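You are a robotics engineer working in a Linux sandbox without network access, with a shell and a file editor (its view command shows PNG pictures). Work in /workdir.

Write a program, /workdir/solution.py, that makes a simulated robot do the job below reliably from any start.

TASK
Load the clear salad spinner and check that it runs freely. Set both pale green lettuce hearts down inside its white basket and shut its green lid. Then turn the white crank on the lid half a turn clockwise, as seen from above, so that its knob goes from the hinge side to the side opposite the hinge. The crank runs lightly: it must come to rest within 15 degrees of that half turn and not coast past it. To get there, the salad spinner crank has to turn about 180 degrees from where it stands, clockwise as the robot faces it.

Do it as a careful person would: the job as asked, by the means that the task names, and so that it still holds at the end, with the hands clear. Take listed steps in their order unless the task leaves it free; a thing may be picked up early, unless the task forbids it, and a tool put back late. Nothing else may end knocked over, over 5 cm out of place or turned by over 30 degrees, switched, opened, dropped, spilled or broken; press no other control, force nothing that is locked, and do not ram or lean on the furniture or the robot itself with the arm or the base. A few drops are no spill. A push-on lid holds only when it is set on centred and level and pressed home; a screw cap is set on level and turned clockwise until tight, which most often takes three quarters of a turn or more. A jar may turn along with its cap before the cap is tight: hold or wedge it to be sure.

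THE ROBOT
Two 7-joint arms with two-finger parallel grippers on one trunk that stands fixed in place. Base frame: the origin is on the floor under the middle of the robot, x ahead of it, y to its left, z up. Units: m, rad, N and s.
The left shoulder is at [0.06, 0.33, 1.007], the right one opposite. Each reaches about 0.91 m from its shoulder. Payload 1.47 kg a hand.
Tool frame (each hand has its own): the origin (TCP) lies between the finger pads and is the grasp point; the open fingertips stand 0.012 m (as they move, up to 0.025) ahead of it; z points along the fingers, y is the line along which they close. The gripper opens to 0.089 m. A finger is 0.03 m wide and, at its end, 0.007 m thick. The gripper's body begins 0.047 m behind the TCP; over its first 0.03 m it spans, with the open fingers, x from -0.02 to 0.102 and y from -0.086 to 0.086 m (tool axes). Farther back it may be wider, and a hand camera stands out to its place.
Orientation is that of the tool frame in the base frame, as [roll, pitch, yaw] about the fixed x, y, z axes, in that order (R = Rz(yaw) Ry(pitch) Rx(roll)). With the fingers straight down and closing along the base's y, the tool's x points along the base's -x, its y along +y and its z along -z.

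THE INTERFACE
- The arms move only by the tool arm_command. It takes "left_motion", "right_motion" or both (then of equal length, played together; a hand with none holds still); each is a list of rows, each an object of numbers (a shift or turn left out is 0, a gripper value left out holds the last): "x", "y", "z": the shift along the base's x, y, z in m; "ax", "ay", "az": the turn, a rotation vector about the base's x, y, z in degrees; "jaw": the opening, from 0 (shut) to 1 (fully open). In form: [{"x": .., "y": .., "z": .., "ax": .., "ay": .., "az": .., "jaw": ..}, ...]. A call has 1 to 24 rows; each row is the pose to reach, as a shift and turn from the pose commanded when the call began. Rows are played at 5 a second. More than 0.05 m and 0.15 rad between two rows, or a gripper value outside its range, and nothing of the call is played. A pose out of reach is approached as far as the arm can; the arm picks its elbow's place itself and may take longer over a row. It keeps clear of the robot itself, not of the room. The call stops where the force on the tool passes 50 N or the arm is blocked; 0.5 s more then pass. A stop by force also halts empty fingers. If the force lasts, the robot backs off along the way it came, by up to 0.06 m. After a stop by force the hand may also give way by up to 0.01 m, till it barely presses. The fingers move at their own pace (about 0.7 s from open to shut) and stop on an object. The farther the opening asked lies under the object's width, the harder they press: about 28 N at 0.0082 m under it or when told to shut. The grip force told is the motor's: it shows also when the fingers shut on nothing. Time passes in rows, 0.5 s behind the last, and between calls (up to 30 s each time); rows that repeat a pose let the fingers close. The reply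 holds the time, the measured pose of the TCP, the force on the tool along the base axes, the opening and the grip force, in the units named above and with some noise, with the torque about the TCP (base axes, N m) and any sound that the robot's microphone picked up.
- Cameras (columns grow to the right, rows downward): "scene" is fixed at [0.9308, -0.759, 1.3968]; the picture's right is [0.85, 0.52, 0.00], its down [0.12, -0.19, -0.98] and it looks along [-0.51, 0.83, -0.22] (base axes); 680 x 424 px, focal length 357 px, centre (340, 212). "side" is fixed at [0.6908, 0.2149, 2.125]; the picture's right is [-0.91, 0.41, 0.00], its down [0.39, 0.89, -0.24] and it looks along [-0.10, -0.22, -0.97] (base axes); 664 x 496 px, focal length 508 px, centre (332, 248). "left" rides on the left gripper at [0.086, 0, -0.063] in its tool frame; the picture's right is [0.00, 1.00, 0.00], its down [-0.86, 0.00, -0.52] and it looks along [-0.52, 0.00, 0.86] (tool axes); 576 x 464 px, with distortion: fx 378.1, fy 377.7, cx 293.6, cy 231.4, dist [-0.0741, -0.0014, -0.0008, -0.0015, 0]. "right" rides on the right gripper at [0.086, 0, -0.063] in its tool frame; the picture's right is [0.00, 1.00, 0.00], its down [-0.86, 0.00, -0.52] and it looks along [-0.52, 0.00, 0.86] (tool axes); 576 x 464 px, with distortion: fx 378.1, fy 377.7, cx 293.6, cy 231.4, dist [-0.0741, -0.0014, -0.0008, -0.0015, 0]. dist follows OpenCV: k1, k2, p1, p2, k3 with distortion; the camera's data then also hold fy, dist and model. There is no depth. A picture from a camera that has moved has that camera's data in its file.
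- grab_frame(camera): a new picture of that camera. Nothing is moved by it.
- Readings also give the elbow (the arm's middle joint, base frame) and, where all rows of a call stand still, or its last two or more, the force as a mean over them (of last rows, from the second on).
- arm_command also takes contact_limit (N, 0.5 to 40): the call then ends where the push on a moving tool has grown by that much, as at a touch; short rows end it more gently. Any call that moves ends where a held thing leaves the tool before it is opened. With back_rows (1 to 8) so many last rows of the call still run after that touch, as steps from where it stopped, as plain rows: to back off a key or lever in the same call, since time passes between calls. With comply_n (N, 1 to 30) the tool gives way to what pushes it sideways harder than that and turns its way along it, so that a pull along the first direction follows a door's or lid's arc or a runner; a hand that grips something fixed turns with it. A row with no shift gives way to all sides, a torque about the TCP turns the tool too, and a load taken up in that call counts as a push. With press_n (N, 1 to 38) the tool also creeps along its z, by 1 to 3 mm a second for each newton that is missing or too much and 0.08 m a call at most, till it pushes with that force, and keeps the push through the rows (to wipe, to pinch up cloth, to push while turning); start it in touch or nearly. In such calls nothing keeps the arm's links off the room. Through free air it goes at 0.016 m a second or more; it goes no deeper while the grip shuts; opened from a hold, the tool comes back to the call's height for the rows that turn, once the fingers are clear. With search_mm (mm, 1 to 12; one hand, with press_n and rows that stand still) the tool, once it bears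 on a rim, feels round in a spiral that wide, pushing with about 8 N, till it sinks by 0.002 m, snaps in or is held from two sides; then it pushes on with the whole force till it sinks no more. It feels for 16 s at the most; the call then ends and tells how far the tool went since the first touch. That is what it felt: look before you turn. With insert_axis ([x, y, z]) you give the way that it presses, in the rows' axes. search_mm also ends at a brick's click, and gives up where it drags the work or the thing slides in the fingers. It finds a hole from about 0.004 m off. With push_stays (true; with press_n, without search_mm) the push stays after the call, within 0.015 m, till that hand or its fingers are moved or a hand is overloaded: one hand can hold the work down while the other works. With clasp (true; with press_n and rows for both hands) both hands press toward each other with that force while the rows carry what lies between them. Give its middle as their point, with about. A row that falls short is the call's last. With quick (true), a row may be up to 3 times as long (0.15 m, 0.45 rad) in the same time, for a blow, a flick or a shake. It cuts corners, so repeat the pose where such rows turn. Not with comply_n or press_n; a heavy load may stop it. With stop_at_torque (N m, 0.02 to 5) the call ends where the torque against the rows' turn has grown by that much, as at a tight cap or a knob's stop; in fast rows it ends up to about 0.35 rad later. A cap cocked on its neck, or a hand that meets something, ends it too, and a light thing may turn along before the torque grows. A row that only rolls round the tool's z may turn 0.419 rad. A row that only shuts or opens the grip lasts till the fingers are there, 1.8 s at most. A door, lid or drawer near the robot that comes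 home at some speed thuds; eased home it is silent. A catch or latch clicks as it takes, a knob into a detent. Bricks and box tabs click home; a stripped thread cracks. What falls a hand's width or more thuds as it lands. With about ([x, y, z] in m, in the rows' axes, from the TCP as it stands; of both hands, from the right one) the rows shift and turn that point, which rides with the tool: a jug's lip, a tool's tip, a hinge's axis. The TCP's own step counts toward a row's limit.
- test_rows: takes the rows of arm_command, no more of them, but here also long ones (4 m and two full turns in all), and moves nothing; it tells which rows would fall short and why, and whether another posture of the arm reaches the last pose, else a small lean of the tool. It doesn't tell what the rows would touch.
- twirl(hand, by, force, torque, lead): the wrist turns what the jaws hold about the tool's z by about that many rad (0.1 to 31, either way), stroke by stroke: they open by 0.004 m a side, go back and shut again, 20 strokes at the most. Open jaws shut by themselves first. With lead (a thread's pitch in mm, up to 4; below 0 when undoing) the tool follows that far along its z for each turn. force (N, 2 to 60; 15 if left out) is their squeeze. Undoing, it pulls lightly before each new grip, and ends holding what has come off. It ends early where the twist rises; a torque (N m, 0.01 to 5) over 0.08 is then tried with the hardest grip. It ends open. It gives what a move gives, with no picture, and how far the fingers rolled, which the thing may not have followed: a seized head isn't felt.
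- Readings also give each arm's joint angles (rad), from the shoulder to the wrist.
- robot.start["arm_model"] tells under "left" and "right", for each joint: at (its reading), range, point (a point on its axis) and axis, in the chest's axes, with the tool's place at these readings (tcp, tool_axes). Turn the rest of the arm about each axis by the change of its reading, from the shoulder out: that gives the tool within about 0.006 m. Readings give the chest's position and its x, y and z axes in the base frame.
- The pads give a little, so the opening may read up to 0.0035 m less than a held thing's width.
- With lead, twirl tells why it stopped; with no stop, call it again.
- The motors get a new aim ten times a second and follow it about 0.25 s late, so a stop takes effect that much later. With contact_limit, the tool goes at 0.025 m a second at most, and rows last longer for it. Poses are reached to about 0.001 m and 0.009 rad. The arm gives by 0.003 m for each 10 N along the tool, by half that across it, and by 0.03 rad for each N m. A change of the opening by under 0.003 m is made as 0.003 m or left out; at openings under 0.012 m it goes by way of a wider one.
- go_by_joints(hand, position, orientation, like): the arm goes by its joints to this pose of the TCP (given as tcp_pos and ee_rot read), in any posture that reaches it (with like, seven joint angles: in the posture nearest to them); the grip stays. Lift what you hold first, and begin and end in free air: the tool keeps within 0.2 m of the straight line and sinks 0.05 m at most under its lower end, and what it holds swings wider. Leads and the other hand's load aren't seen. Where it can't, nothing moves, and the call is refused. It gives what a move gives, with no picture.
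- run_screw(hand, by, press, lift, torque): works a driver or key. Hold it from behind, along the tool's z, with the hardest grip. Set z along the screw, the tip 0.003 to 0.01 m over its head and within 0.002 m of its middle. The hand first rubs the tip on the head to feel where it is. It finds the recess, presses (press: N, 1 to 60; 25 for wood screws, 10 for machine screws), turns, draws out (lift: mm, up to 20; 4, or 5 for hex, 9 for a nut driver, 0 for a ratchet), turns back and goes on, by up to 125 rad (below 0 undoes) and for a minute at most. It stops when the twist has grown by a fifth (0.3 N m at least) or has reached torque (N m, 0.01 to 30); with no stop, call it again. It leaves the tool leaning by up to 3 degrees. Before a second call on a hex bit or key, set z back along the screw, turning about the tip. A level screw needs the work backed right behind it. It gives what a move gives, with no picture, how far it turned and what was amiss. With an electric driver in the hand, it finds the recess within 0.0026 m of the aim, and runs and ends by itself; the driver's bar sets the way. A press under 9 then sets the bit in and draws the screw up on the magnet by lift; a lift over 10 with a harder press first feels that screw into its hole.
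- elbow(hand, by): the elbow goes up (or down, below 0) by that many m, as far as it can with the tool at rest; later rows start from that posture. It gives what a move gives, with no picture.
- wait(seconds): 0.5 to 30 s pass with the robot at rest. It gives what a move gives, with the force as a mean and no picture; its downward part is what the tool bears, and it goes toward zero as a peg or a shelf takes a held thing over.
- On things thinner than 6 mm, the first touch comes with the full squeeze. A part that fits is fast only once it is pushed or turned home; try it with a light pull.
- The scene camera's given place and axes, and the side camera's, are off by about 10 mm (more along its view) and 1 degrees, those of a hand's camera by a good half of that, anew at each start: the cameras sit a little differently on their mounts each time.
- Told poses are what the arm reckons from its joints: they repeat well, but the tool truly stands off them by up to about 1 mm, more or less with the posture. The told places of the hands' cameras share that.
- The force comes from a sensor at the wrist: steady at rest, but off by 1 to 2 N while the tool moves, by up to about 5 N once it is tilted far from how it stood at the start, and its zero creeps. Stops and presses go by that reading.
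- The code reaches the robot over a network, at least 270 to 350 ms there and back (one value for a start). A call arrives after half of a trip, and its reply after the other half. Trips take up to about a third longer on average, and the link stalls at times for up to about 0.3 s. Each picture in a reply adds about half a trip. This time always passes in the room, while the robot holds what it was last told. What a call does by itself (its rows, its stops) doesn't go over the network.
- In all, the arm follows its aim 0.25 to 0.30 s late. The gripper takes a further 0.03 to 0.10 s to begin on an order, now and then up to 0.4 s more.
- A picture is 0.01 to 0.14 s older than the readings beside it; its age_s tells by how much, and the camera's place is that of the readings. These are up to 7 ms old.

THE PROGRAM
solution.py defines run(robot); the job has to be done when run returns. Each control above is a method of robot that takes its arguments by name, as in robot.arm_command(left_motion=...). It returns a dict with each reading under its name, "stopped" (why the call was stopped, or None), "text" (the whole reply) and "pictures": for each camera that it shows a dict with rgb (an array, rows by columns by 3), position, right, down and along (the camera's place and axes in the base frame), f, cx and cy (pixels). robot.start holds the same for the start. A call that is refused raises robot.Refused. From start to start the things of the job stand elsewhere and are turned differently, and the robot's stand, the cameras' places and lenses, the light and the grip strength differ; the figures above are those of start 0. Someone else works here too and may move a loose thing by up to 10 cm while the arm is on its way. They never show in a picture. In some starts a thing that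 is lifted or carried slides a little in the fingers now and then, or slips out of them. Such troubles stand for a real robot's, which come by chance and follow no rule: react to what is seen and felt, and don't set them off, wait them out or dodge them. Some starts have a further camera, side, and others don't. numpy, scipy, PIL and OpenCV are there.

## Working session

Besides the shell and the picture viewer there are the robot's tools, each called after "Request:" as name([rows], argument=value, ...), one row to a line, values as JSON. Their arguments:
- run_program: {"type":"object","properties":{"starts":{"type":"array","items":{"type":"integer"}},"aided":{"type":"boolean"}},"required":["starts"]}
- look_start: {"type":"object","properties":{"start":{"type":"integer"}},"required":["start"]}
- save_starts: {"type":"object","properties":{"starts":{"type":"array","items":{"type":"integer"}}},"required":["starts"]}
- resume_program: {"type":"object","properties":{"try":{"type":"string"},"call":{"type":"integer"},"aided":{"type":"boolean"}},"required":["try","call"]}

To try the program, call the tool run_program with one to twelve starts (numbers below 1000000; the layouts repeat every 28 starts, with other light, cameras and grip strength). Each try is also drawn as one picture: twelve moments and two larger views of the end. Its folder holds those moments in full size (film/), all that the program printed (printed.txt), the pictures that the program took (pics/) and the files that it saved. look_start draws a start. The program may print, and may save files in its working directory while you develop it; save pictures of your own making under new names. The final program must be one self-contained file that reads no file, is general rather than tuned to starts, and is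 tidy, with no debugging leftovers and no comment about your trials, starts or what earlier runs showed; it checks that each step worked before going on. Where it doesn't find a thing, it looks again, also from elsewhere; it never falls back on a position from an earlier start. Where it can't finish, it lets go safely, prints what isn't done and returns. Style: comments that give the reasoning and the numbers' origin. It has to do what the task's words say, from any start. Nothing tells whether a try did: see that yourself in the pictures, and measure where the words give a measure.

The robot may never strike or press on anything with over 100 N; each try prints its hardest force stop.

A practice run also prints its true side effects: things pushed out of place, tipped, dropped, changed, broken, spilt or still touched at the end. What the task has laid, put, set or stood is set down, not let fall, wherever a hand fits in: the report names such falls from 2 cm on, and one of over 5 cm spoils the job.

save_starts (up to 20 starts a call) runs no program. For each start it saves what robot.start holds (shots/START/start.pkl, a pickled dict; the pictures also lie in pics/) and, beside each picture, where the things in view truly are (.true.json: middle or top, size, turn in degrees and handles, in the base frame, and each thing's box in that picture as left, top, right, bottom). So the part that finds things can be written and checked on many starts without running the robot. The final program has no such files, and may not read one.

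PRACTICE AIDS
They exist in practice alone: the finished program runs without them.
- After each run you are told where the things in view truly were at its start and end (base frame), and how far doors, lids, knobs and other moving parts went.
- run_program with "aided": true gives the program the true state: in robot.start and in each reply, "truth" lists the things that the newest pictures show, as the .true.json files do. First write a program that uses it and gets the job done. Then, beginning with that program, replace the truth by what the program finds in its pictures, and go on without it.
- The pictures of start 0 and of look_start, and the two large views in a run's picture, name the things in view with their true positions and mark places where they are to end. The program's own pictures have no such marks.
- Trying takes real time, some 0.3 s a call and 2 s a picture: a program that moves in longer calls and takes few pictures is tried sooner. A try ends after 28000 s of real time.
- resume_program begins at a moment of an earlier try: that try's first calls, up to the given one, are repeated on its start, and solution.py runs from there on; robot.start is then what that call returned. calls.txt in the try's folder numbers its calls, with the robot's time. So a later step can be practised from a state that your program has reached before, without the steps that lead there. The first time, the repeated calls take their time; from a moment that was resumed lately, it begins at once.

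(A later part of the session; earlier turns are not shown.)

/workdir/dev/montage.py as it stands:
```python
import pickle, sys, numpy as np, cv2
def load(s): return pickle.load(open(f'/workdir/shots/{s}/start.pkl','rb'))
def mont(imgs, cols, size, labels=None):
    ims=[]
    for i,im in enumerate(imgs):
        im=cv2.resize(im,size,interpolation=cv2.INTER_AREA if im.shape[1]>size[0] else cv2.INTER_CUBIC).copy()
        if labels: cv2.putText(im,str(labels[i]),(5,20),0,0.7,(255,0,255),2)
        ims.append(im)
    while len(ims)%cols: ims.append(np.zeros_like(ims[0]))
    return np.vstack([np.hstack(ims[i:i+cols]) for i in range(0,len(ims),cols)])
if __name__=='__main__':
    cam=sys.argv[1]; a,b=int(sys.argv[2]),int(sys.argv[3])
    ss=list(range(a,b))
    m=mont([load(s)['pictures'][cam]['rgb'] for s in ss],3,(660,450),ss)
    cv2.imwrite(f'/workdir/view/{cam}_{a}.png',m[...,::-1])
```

View /workdir/view/side_0.png

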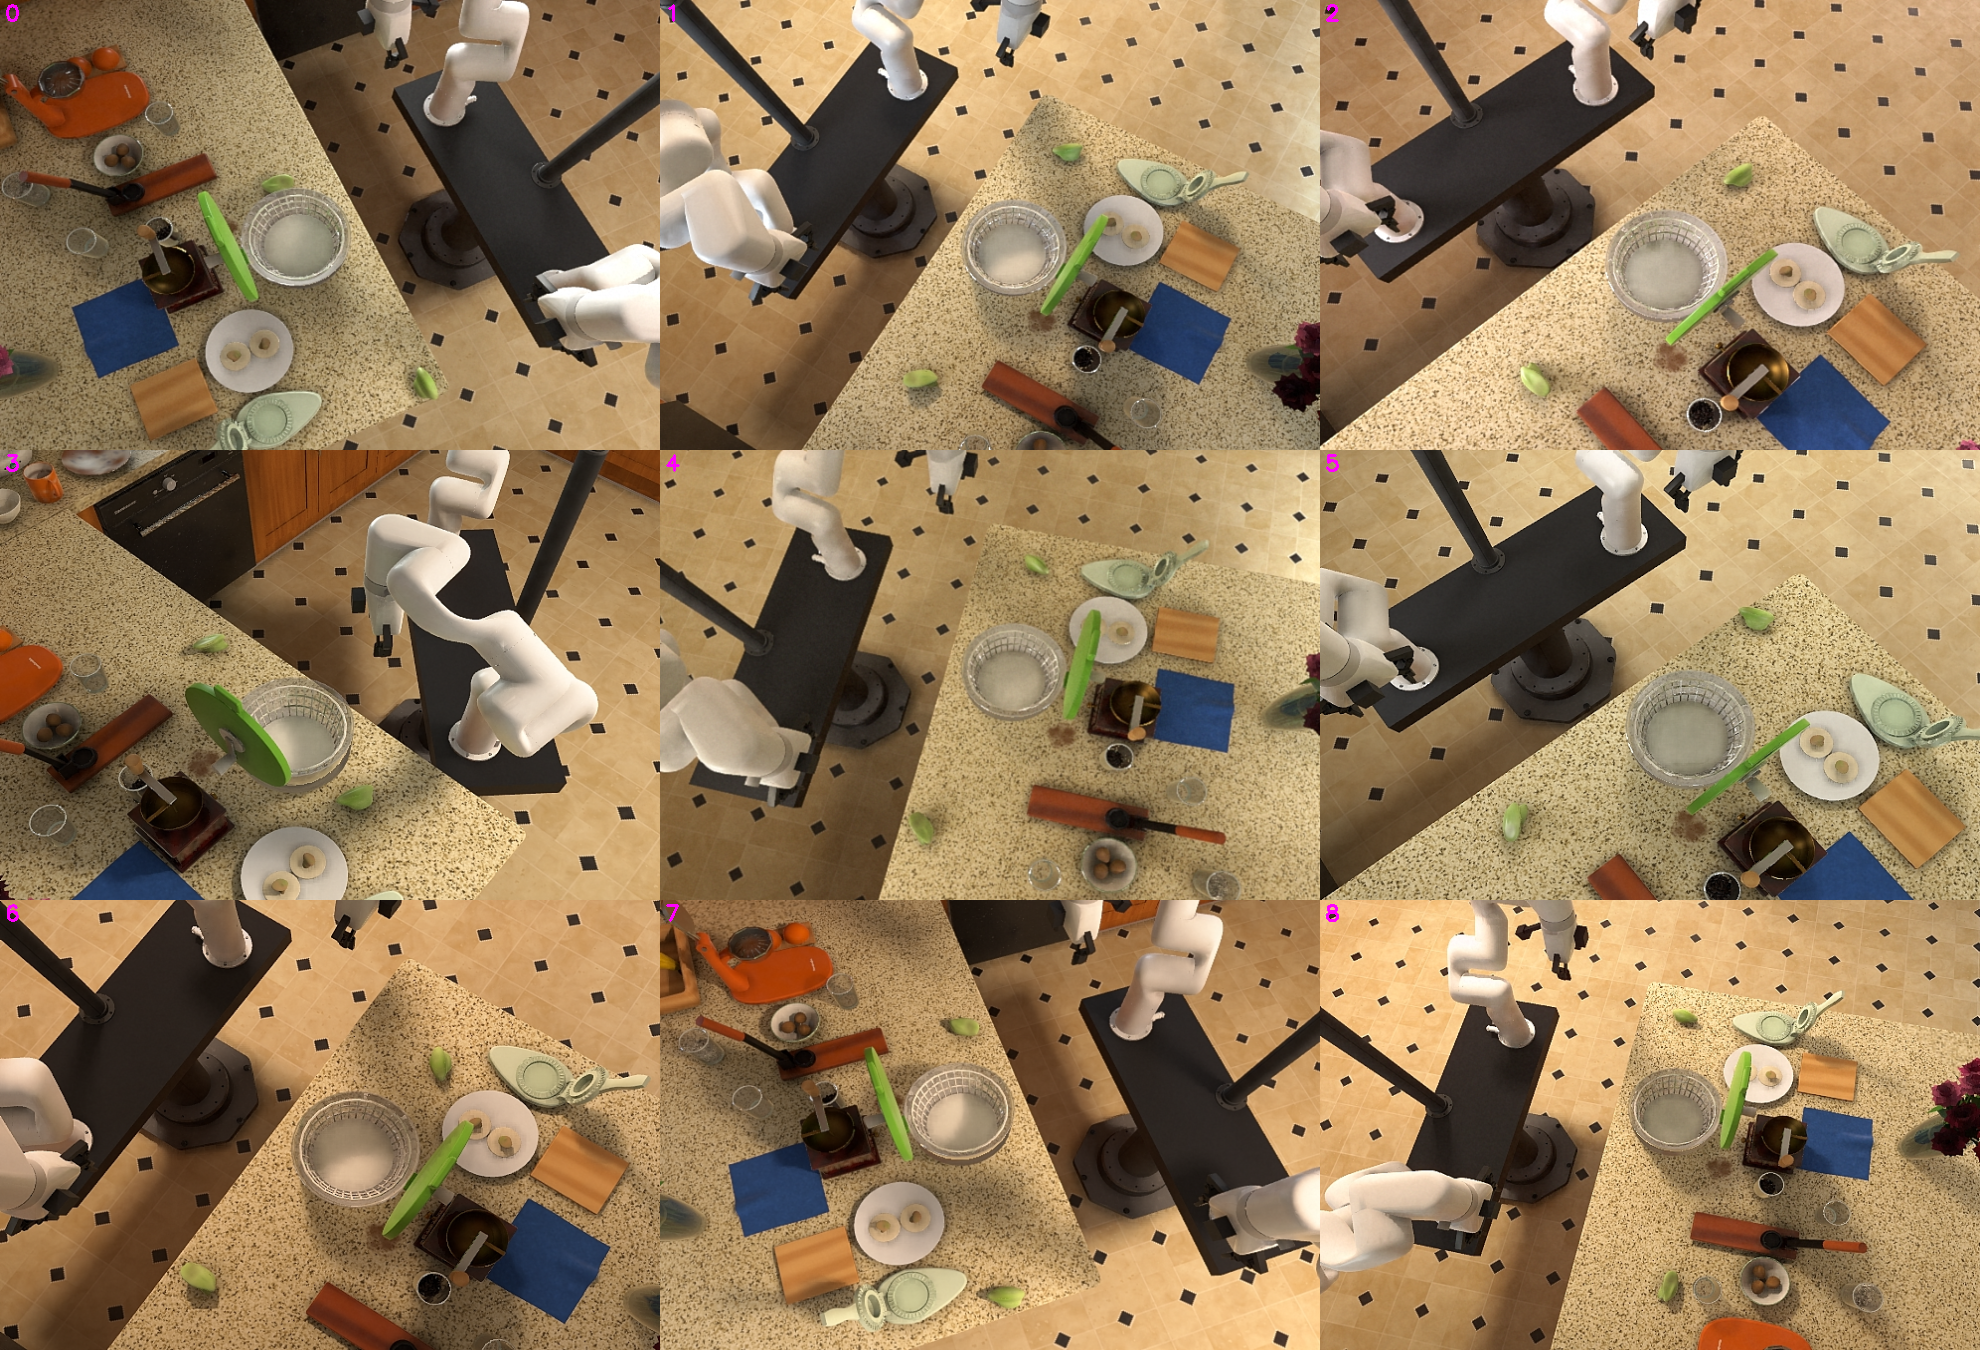

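View /workdir/view/scene_0.png

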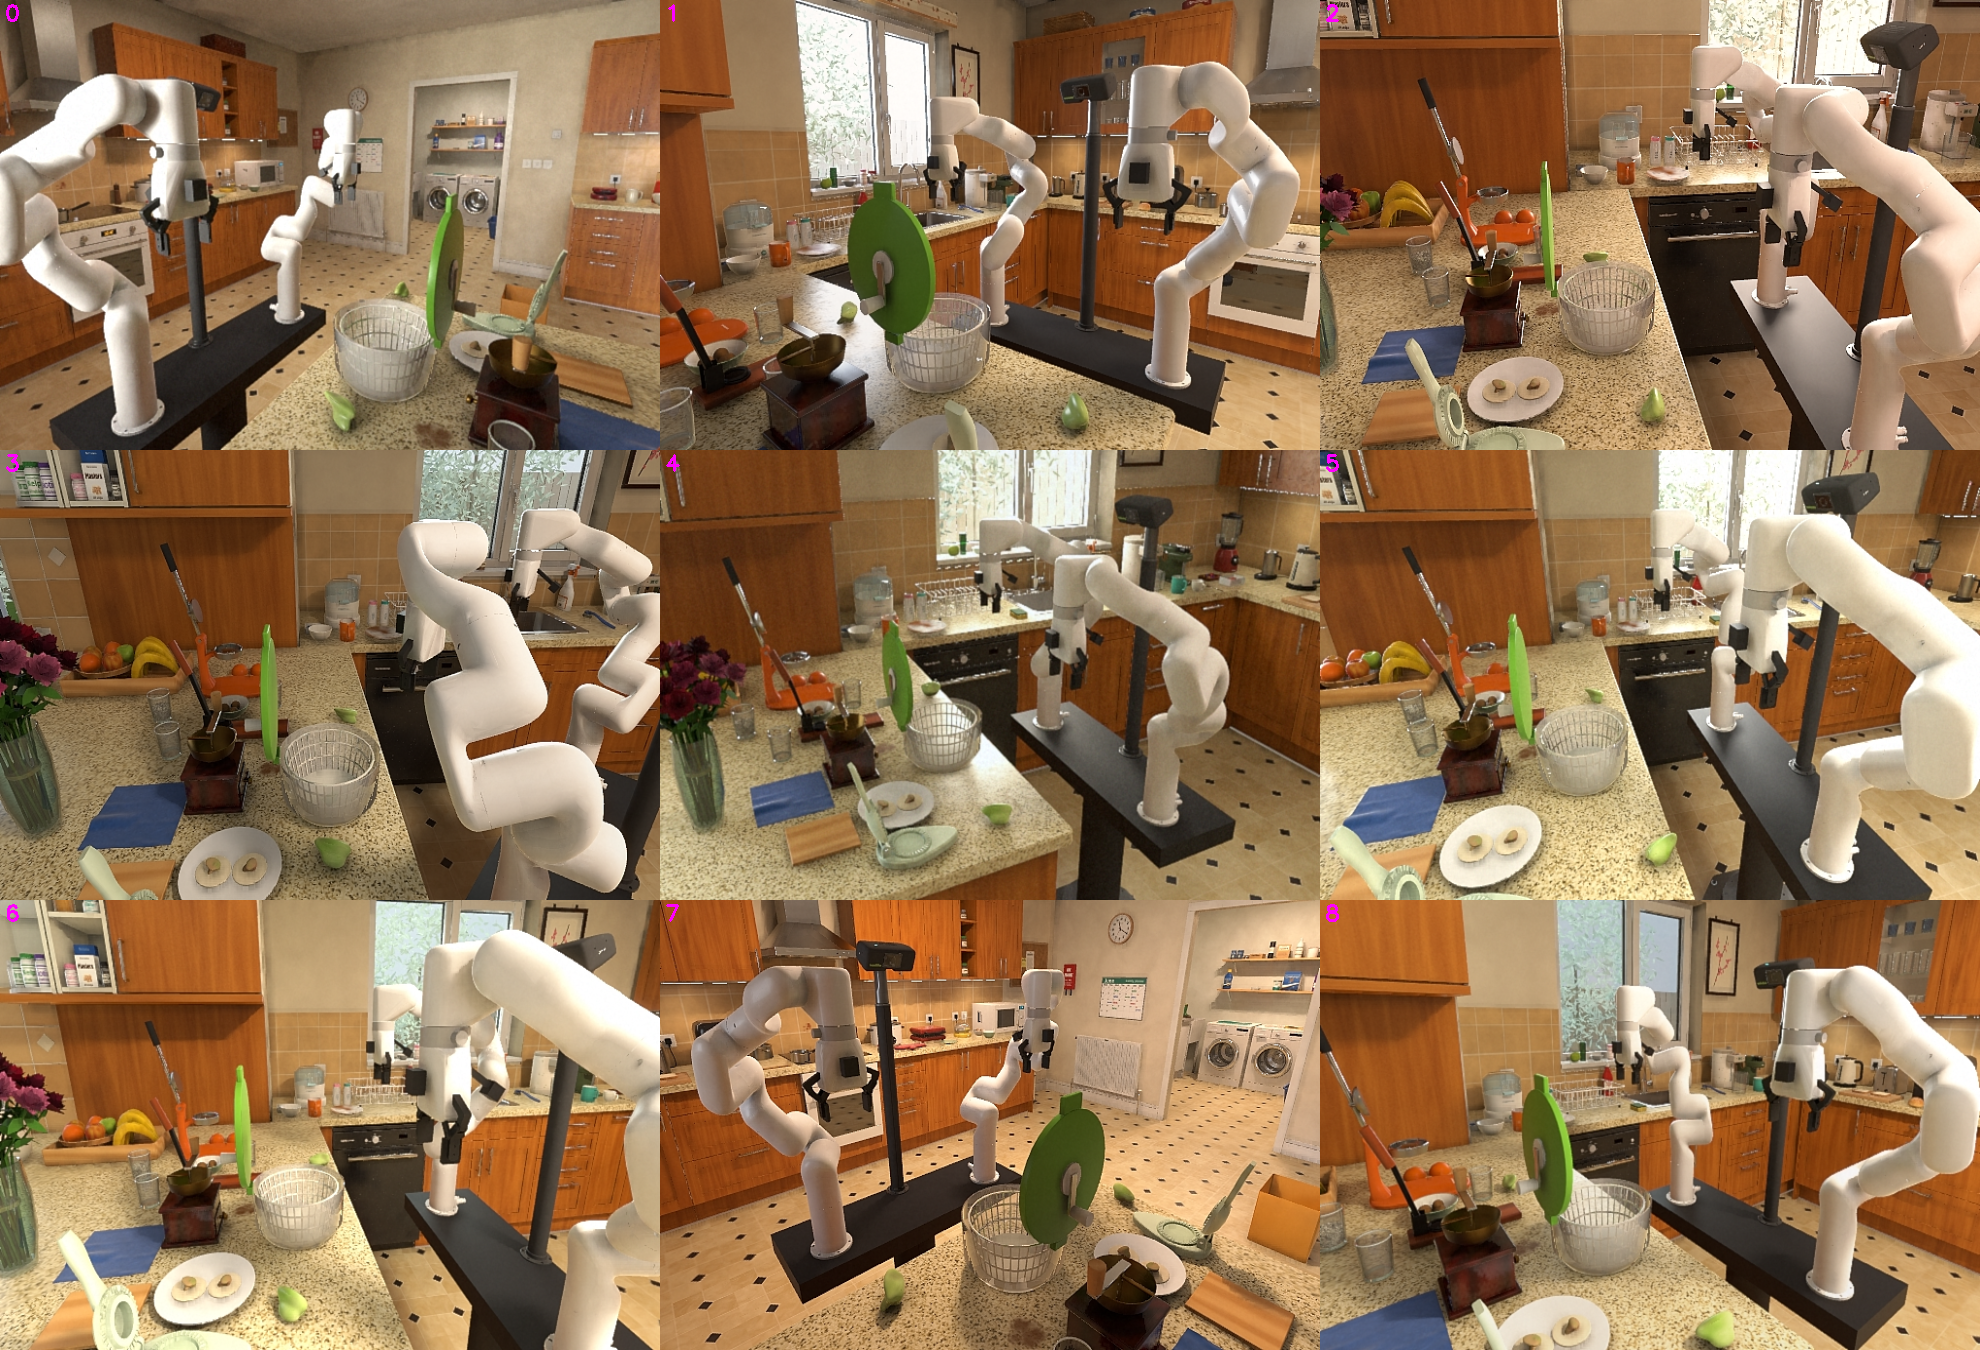

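View /workdir/view/side_9.png

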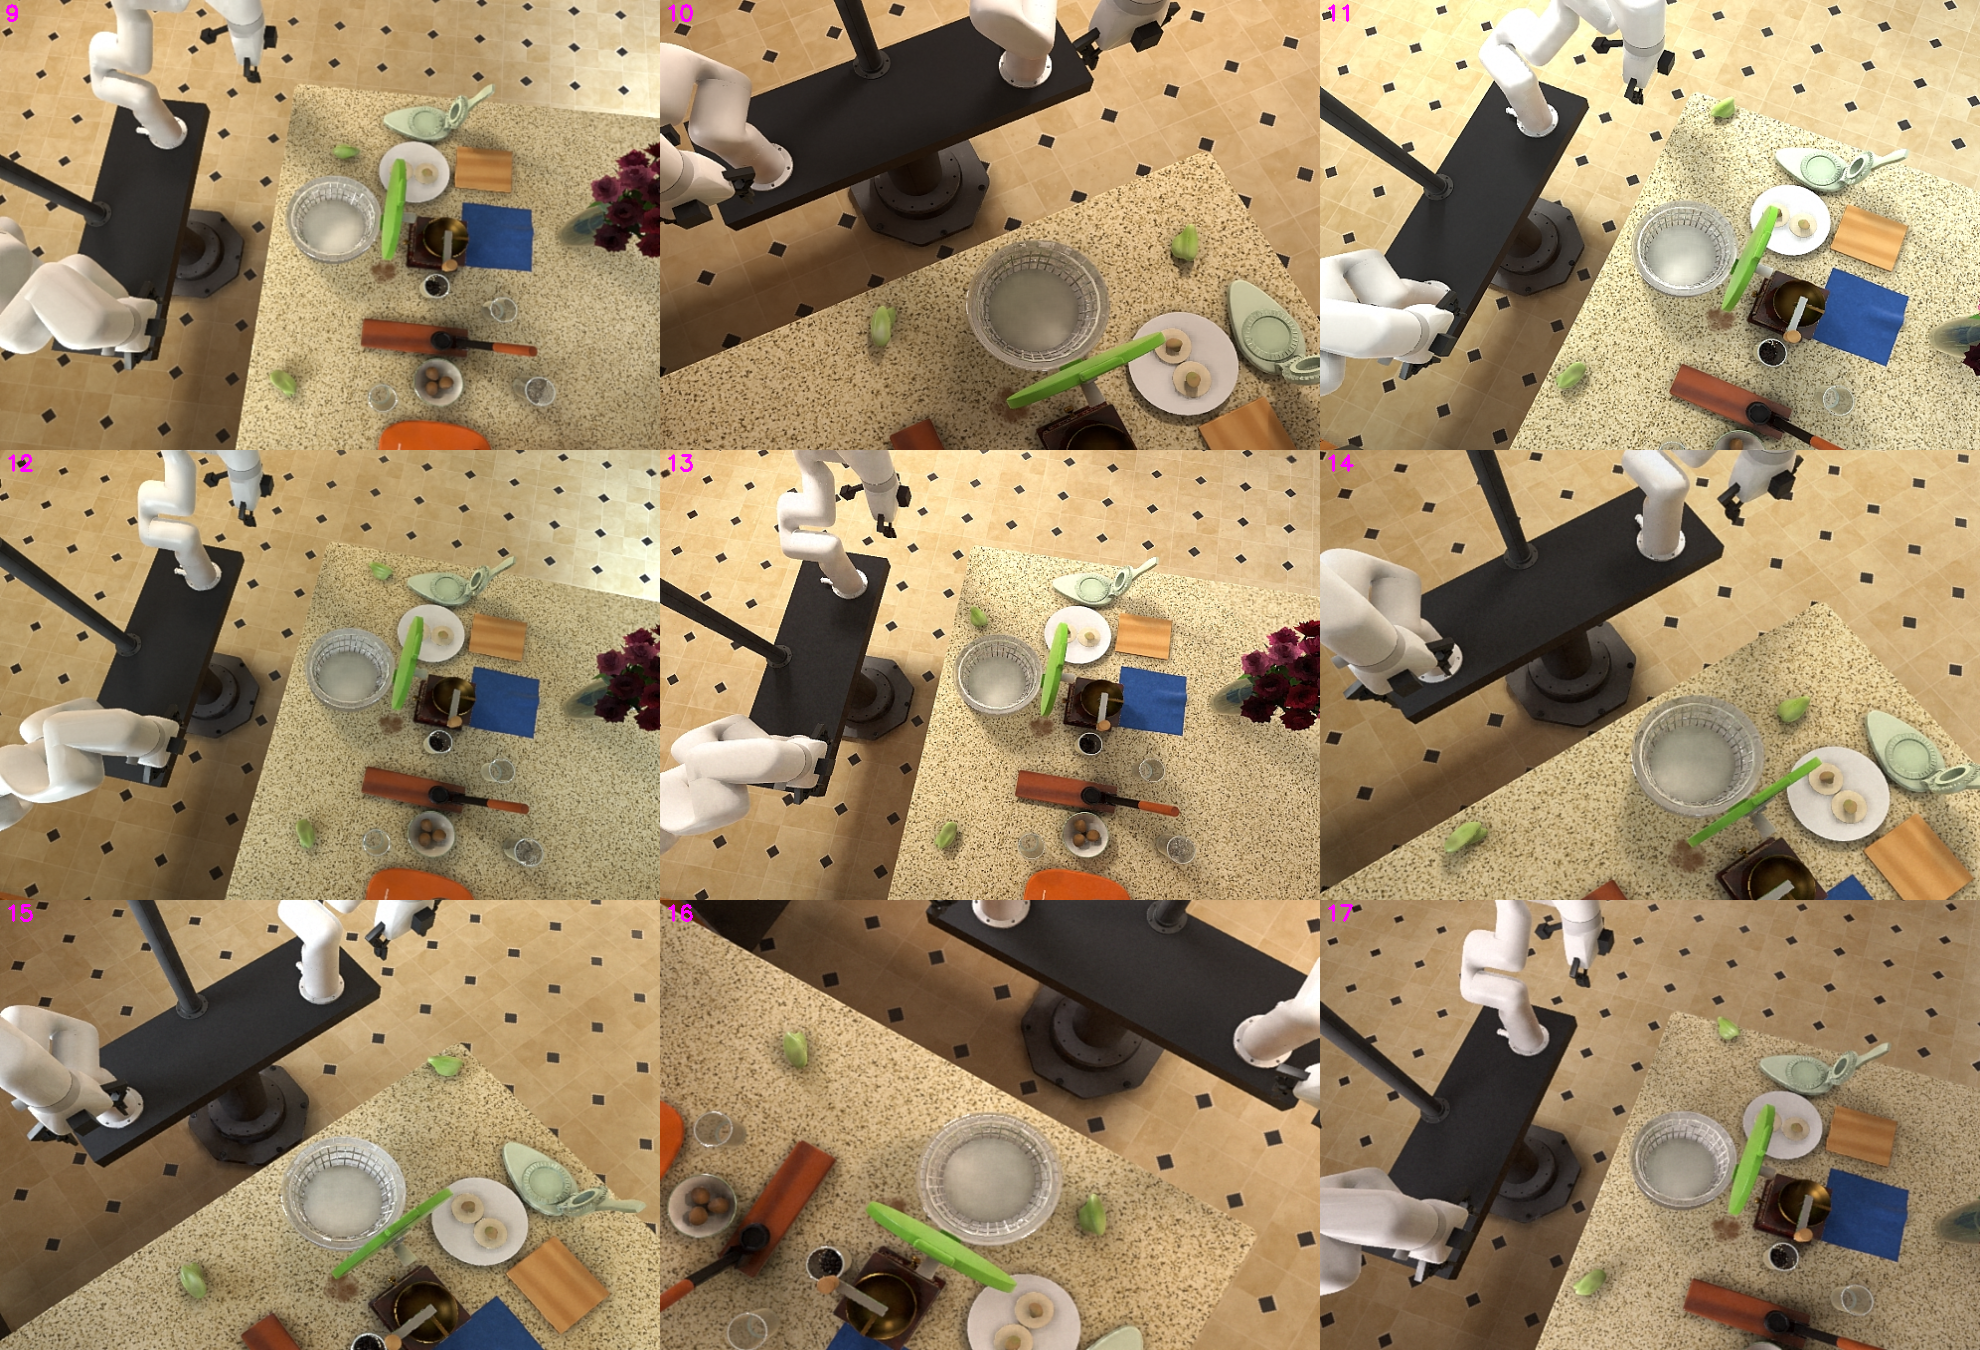

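View /workdir/view/side_18.png

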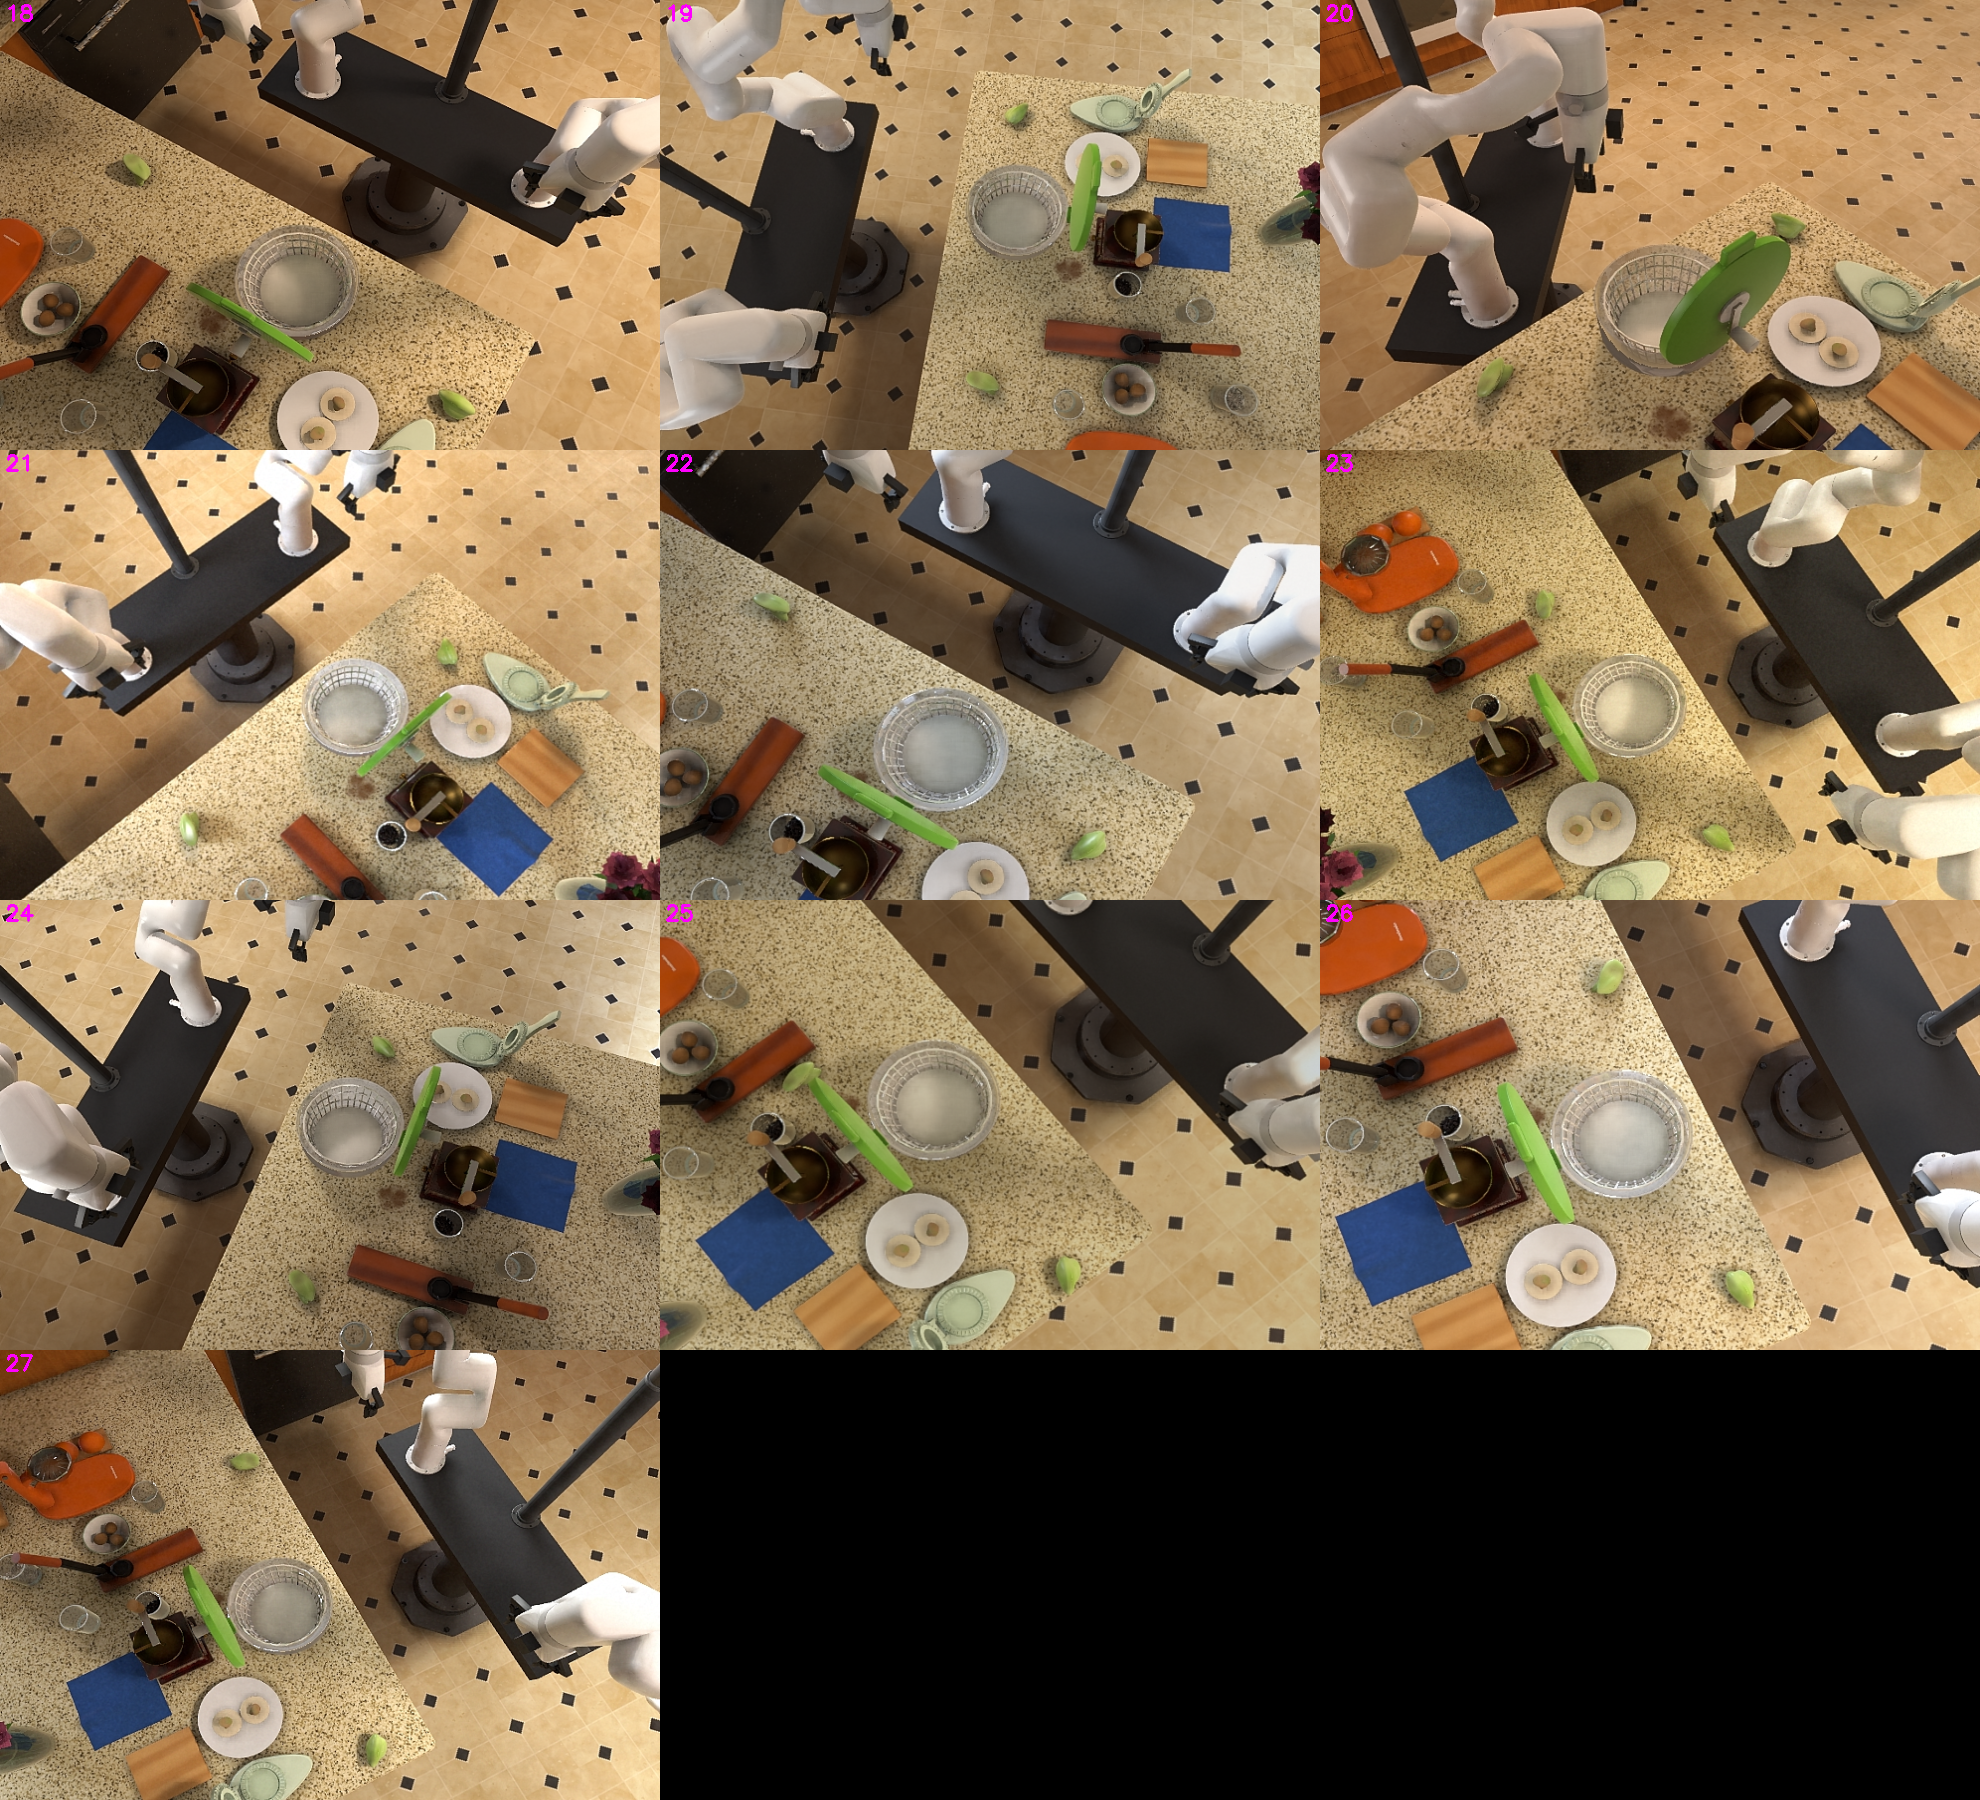

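```bash
cd /workdir; cat > solution.py <<'E'
import numpy as np, time, os, pickle
from scipy.spatial.transform import Rotation as Rot

def orient(az, tilt, roll=0.0):
    """fingers lean by tilt toward azimuth az; camera on the far side for roll 0"""
    R0=np.diag([1.,-1.,-1.])
    return (Rot.from_euler('z',az,degrees=True)*Rot.from_euler('y',-tilt,degrees=True)).as_matrix()@R0@Rot.from_euler('z',roll,degrees=True).as_matrix()

class A:
    def __init__(s,robot):
        s.r=robot; s.last=robot.start
    def pose(s,h):
        return np.array(s.last[h+'_tcp_pos']), Rot.from_euler('xyz',s.last[h+'_ee_rot']).as_matrix()
    def go(s,h,p,R,jaw=None,**kw):
        p0,R0=s.pose(h)
        rv=Rot.from_matrix(R@R0.T).as_rotvec()
        n=int(max(1,np.ceil(np.linalg.norm(p-p0)/0.04),np.ceil(np.linalg.norm(rv)/0.14)))
        rows=[]
        for i in range(1,n+1):
            d=(p-p0)*i/n; a=np.degrees(rv*i/n)
            row=dict(x=d[0],y=d[1],z=d[2],ax=a[0],ay=a[1],az=a[2])
            if jaw is not None: row['jaw']=jaw
            rows.append({k:float(v) for k,v in row.items()})
        t=time.time()
        s.last=s.r.arm_command(**{h+'_motion':rows},**kw)
        p1,R1=s.pose(h)
        print('go',h,n,'t',s.last['time'],'real',round(time.time()-t,2),'err',np.round(p1-p,4),np.round(np.degrees(Rot.from_matrix(R1@R.T).magnitude()),2),s.last['stopped'],list(s.last.get('pictures',{})),s.last[h+'_joint angles'])

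def run(robot):
    print(os.getcwd(), os.path.exists('/workdir/dev/montage.py'), [x for x in dir(robot) if not x.startswith('_')])
    a=A(robot)
    print(robot.start.keys())
    print(robot.test_rows(left_motion=[dict(az=-90),dict(az=-180)]))
    print(robot.test_rows(left_motion=[dict(az=90),dict(az=180)])['text'])
    print(robot.test_rows(right_motion=[dict(az=-90),dict(az=-180)])['text'])
    print(robot.test_rows(right_motion=[dict(az=90),dict(az=180)])['text'])
    a.go('left',np.array([0.36,0.33,1.3]),orient(-20,0,180))
    print(a.last['text'])
    print(a.last.keys())
    t=time.time(); r=robot.grab_frame(camera='left'); print(time.time()-t, r.keys(), r['text'])
E
```

```text
(no output)
```

Request:
run_program(starts=[0], aided=true)

```text
start 0: the program ran to its end; ended at 3 s after 6 calls; force stops 0; side effects: none; picture: runs/003_start0/film.png
truly, at the start (base frame, m): lettuce heart middle [0.534, 0.386, 0.932], turned -85.0 degrees; salad spinner basket inside top [0.65, -0.05, 0.926], turned -90.0 degrees; lettuce heart middle [0.631, -0.226, 0.93], turned 162.0 degrees; salad spinner lid middle [0.782, -0.05, 1.172], turned to 90.0 degrees (shut 0.0, open 100.0); salad spinner crank middle [0.808, -0.05, 1.137], turned to -90.0 degrees (shut 0.0, open 360.0)
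truly, at the end (base frame, m): lettuce heart middle [0.534, 0.386, 0.932], turned -85.0 degrees; salad spinner basket inside top [0.65, -0.05, 0.926], turned -90.0 degrees; lettuce heart middle [0.631, -0.226, 0.93], turned 162.0 degrees; salad spinner lid middle [0.782, -0.05, 1.172], turned to 90.0 degrees (shut 0.0, open 100.0); salad spinner crank middle [0.808, -0.05, 1.137], turned to -90.0 degrees (shut 0.0, open 360.0)
truly, parts that move: salad spinner lid turns from 0 (shut) to 100 (open) degrees: 90 at the start, 90 to 90 on the way, 90 at the end; salad spinner crank turns from 0 (shut) to 360 (open) degrees: -90 at the start, -90 to -90 on the way, -90 at the end
r posture of the arm reaches the last pose)", 'truth': [{'name': 'lettuce heart', 'centre': [0.534, 0.386, 0.932], 'size': [0.085, 0.05, 0.046], 'yaw': -85.0, 'tilt': 7, 'foot_top_z': [0.904, 0.96]}, {'name': 'salad spinner basket inside', 'top': [0.65, -0.05, 0.926], 'size': [0.15, 0.15], 'yaw': -90.0}, {'name': 'lettuce heart', 'centre': [0.631, -0.226, 0.93], 'size': [0.085, 0.05, 0.046], 'yaw': 162.0, 'tilt': 15, 'foot_top_z': [0.901, 0.959]}, {'name': 'salad spinner lid', 'centre': [0.782, -0.05, 1.172], 'handles': [[0.782, -0.05, 1.306]], 'moves': 'turns', 'axis': [0.0, 1.0, 0.0], 'pivot': [0.778, -0.05, 1.04], 'now': 90.0, 'shut_open': [0.0, 100.0]}, {'name': 'salad spinner crank', 'centre': [0.808, -0.05, 1.137], 'handles': [[0.827, -0.05, 1.108]], 'moves': 'turns', 'axis': [-1.0, 0.0, 0.0], 'pivot': [0.793, -0.05, 1.168], 'now': -90.0, 'shut_open': [0.0, 360.0]}], 'pictures': {}}
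every row is in reach
every row is in reach
right hand would fall short: row 1, 2 (row 1: the arm would meet the robot's body; short by 0.0 m and 0.087 rad; another posture of the arm reaches the last pose)
go left 3 t 2.5 real 2.17 err [-0.0004  0.0003  0.0004] 0.04 None [] [1.759, -0.675, -0.71, 1.232, -0.616, 2.356, -2.786]
time: 2.5
left_tcp_pos: [0.3596, 0.3303, 1.3004]
left_ee_rot: [-3.142, 0.0, 2.793]
left_ft_force: [0.1, 0.1, -0.1]
left_moment: [-0.03, 0.0, 0.0]
left_width: 0.0888
left_gripper_force: 0.1
left_joint angles: [1.759, -0.675, -0.71, 1.232, -0.616, 2.356, -2.786]
left_elbow: [0.122, 0.4729, 1.26]
right_tcp_pos: [0.3276, -0.3304, 1.2299]
right_ee_rot: [3.142, 0.002, 3.14]
right_ft_force: [-0.1, -0.1, -0.2]
right_moment: [0.02, 0.0, 0.0]
right_width: 0.0888
right_gripper_force: 0.0
right_joint angles: [1.052, -0.702, -0.497, 1.73, -0.351, 2.023, -2.641]
right_elbow: [0.006, -0.4761, 1.2609]
left joints allow a turn about the tool's z of: [0.698, -6.283]
chest position: [0.0, 0.0001, 1.007]
chest axes: [[1.0, 0.0, 0.0], [0.0, 1.0, -0.0001], [0.0, 0.0001, 1.0]]
dict_keys(['stopped', 'text', 'time', 'left_tcp_pos', 'left_ee_rot', 'left_ft_force', 'left_moment', 'left_width', 'left_gripper_force', 'left_joint angles', 'left_elbow', 'right_tcp_pos', 'right_ee_rot', 'right_ft_force', 'right_moment', 'right_width', 'right_gripper_force', 'right_joint angles', 'right_elbow', "left joints allow a turn about the tool's z of", 'chest position', 'chest axes', 'truth', 'pictures'])
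1.1458661556243896 dict_keys(['stopped', 'text', 'taken', 'truth', 'pictures']) taken
```

```bash
cd /workdir; ls -R runs/003_start0 | head -40; cut -c1-600 runs/003_start0/printed.txt | head -8; cat runs/003_start0/calls.txt | cut -c1-300
```

```text
runs/003_start0:
calls.txt
film
film.png
pics
printed.txt
solution.py

runs/003_start0/film:
00_0s.png
01_0s.png
02_0s.png
03_0s.png
04_0s.png
05_0s.png
06_3s.png
07_3s.png
08_3s.png
09_3s.png
10_3s.png
11_3s.png

runs/003_start0/pics:
000_left.json
000_left.png
000_right.json
000_right.png
000_scene.json
000_scene.png
000_side.json
000_side.png
006_left.json
006_left.png
/workdir/runs/003_start0 True ['Refused', 'start']
dict_keys(['stopped', 'text', 'time', 'left_tcp_pos', 'left_ee_rot', 'left_ft_force', 'left_moment', 'left_width', 'left_gripper_force', 'left_joint angles', 'left_elbow', 'right_tcp_pos', 'right_ee_rot', 'right_ft_force', 'right_moment', 'right_width', 'right_gripper_force', 'right_joint angles', 'right_elbow', 'chest position', 'chest axes', 'truth', 'pictures', 'arm_model'])
{'stopped': None, 'text': "left hand would fall short: row 1, 2 (row 1: the arm would meet the robot's body; short by 0.0 m and 0.087 rad; another posture of the arm reaches the last pose)", 'left hand would fall short': "row 1, 2 (row 1: the arm would meet the robot's body; short by 0.0 m and 0.087 rad; another posture of the arm reaches the last pose)", 'truth': [{'name': 'lettuce heart', 'centre': [0.534, 0.386, 0.932], 'size': [0.085, 0.05, 0.046], 'yaw': -85.0, 'tilt': 7, 'foot_top_z': [0.904, 0.96]}, {'name': 'salad spinner basket inside', 'top': [0.65, -0.05, 0.926], 'size': [0.15, 0.15
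every row is in reach
every row is in reach
right hand would fall short: row 1, 2 (row 1: the arm would meet the robot's body; short by 0.0 m and 0.087 rad; another posture of the arm reaches the last pose)
go left 3 t 2.5 real 2.17 err [-0.0004  0.0003  0.0004] 0.04 None [] [1.759, -0.675, -0.71, 1.232, -0.616, 2.356, -2.786]
time: 2.5
1 0.2 s test_rows
2 0.5 s test_rows
3 0.8 s test_rows
4 1.1 s test_rows
5 2.5 s arm_command
6 2.8 s grab_frame
```

```bash
cd /workdir; cat > dev/xlib.py <<'E'
import numpy as np, time, os, pickle
from scipy.spatial.transform import Rotation as Rot
def Rz(d): return Rot.from_euler('z',d,degrees=True).as_matrix()
def Ry(d): return Rot.from_euler('y',d,degrees=True).as_matrix()
def Rx(d): return Rot.from_euler('x',d,degrees=True).as_matrix()
def orient(az, tilt, roll=0.0):
    """fingers lean by tilt toward azimuth az; camera on the far side for roll 0"""
    return Rz(az)@Ry(-tilt)@np.diag([1.,-1.,-1.])@Rz(roll)

class A:
    def __init__(s,robot):
        s.r=robot; s.last=robot.start; s.cmd={}; s.log=[]
        for h in ('left','right'): s.cmd[h]=s.pose(h)
    def pose(s,h):
        return np.array(s.last[h+'_tcp_pos']), Rot.from_euler('xyz',s.last[h+'_ee_rot']).as_matrix()
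    def path(s,h,poses,jaw=None,step=0.04,astep=0.14,**kw):
        p0,R0=s.pose(h); pa,Ra=p0,R0; pts=[]
        for p,R in poses:
            p=np.array(p,float)
            rv=Rot.from_matrix(R@Ra.T).as_rotvec()
            n=int(max(1,np.ceil(np.linalg.norm(p-pa)/step),np.ceil(np.linalg.norm(rv)/astep)))
            for i in range(1,n+1): pts.append((pa+(p-pa)*i/n,Rot.from_rotvec(rv*i/n).as_matrix()@Ra))
            pa,Ra=p,R
        for k in range(0,len(pts),20):
            p0,R0=s.pose(h); rows=[]
            for p,R in pts[k:k+20]:
                d=p-p0; a=np.degrees(Rot.from_matrix(R@R0.T).as_rotvec())
                row=dict(x=d[0],y=d[1],z=d[2],ax=a[0],ay=a[1],az=a[2])
                if jaw is not None: row['jaw']=jaw
                rows.append({k:float(v) for k,v in row.items()})
            t=time.time()
            s.last=s.r.arm_command(**{h+'_motion':rows},**kw)
            p1,R1=s.pose(h)
            print('go',h,len(rows),'t',s.last['time'],'p',p1,'err',np.round(p1-p,4),np.round(np.degrees(Rot.from_matrix(R1@R.T).magnitude()),2),s.last['stopped'],'F',s.last[h+'_ft_force'],'M',s.last[h+'_moment'],'w',s.last[h+'_width'],s.last[h+'_gripper_force'],'q',s.last[h+'_joint angles'])
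            s.extra()
            if s.last['stopped']: break
    def extra(s):
        for l in s.last['text'].split('\n'):
            if not l.startswith(('time','left_','right_','chest','left joints','right joints')): print('    >>',l)
    def go(s,h,p,R=None,**kw):
        if R is None: R=s.pose(h)[1]
        s.path(h,[(p,R)],**kw)
    def jaw(s,h,w):
        s.last=s.r.arm_command(**{h+'_motion':[dict(jaw=float(w/0.089))]})
        print('jaw',h,w,'t',s.last['time'],s.last['stopped'],'F',s.last[h+'_ft_force'],'w',s.last[h+'_width'],s.last[h+'_gripper_force']); s.extra()
    def snap(s,c):
        r=s.r.grab_frame(camera=c)
        s.log.append(dict(cam=c,pic=r['pictures'][c],truth=r.get('truth'),last={k:v for k,v in s.last.items() if k not in('pictures',)}))
        pickle.dump(s.log,open('log.pkl','wb'))
        return r
    def truth(s,name):
        return [t for t in s.last['truth'] if t['name']==name]
E
cat > solution.py <<'E'
import sys; sys.path.insert(0,'/workdir/dev')
from xlib import *
def run(robot):
    a=A(robot)
    a.path('left',[((0.36,0.33,1.3),orient(-90,0)),((0.42,0.28,1.35),orient(-20,40))])
    a.snap('left')
    a.go('left',(0.5,0.1,1.3),orient(-25,50)); a.snap('left')
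    a.go('left',(0.55,0.02,1.2),orient(-25,45)); a.snap('left')
    a.go('left',(0.56,0.0,1.2),orient(-15,90)); a.snap('left')
    a.go('left',(0.70,0.2,1.2),orient(-60,90)); a.snap('left')
    a.go('left',(0.60,0.25,1.25),orient(-40,70));
    a.go('left',(0.55,0.15,1.02),orient(-50,85)); a.snap('left')
    a.go('left',(0.50,0.25,1.15),orient(-30,50));
    a.go('left',(0.50,0.386,1.02),orient(0,31)); a.snap('left')
    a.go('left',(0.46,0.386,0.99),orient(0,70)); a.snap('left')
    a.go('left',(0.42,0.33,1.3),orient(0,40))
    a.path('right',[((0.36,-0.33,1.3),orient(-90,0)),((0.42,-0.28,1.35),orient(20,40))])
    a.snap('right')
    a.go('right',(0.58,-0.24,1.06),orient(0,31)); a.snap('right')
    a.go('right',(0.42,-0.28,1.35),orient(20,40))
E
```

```text
(no output)
```

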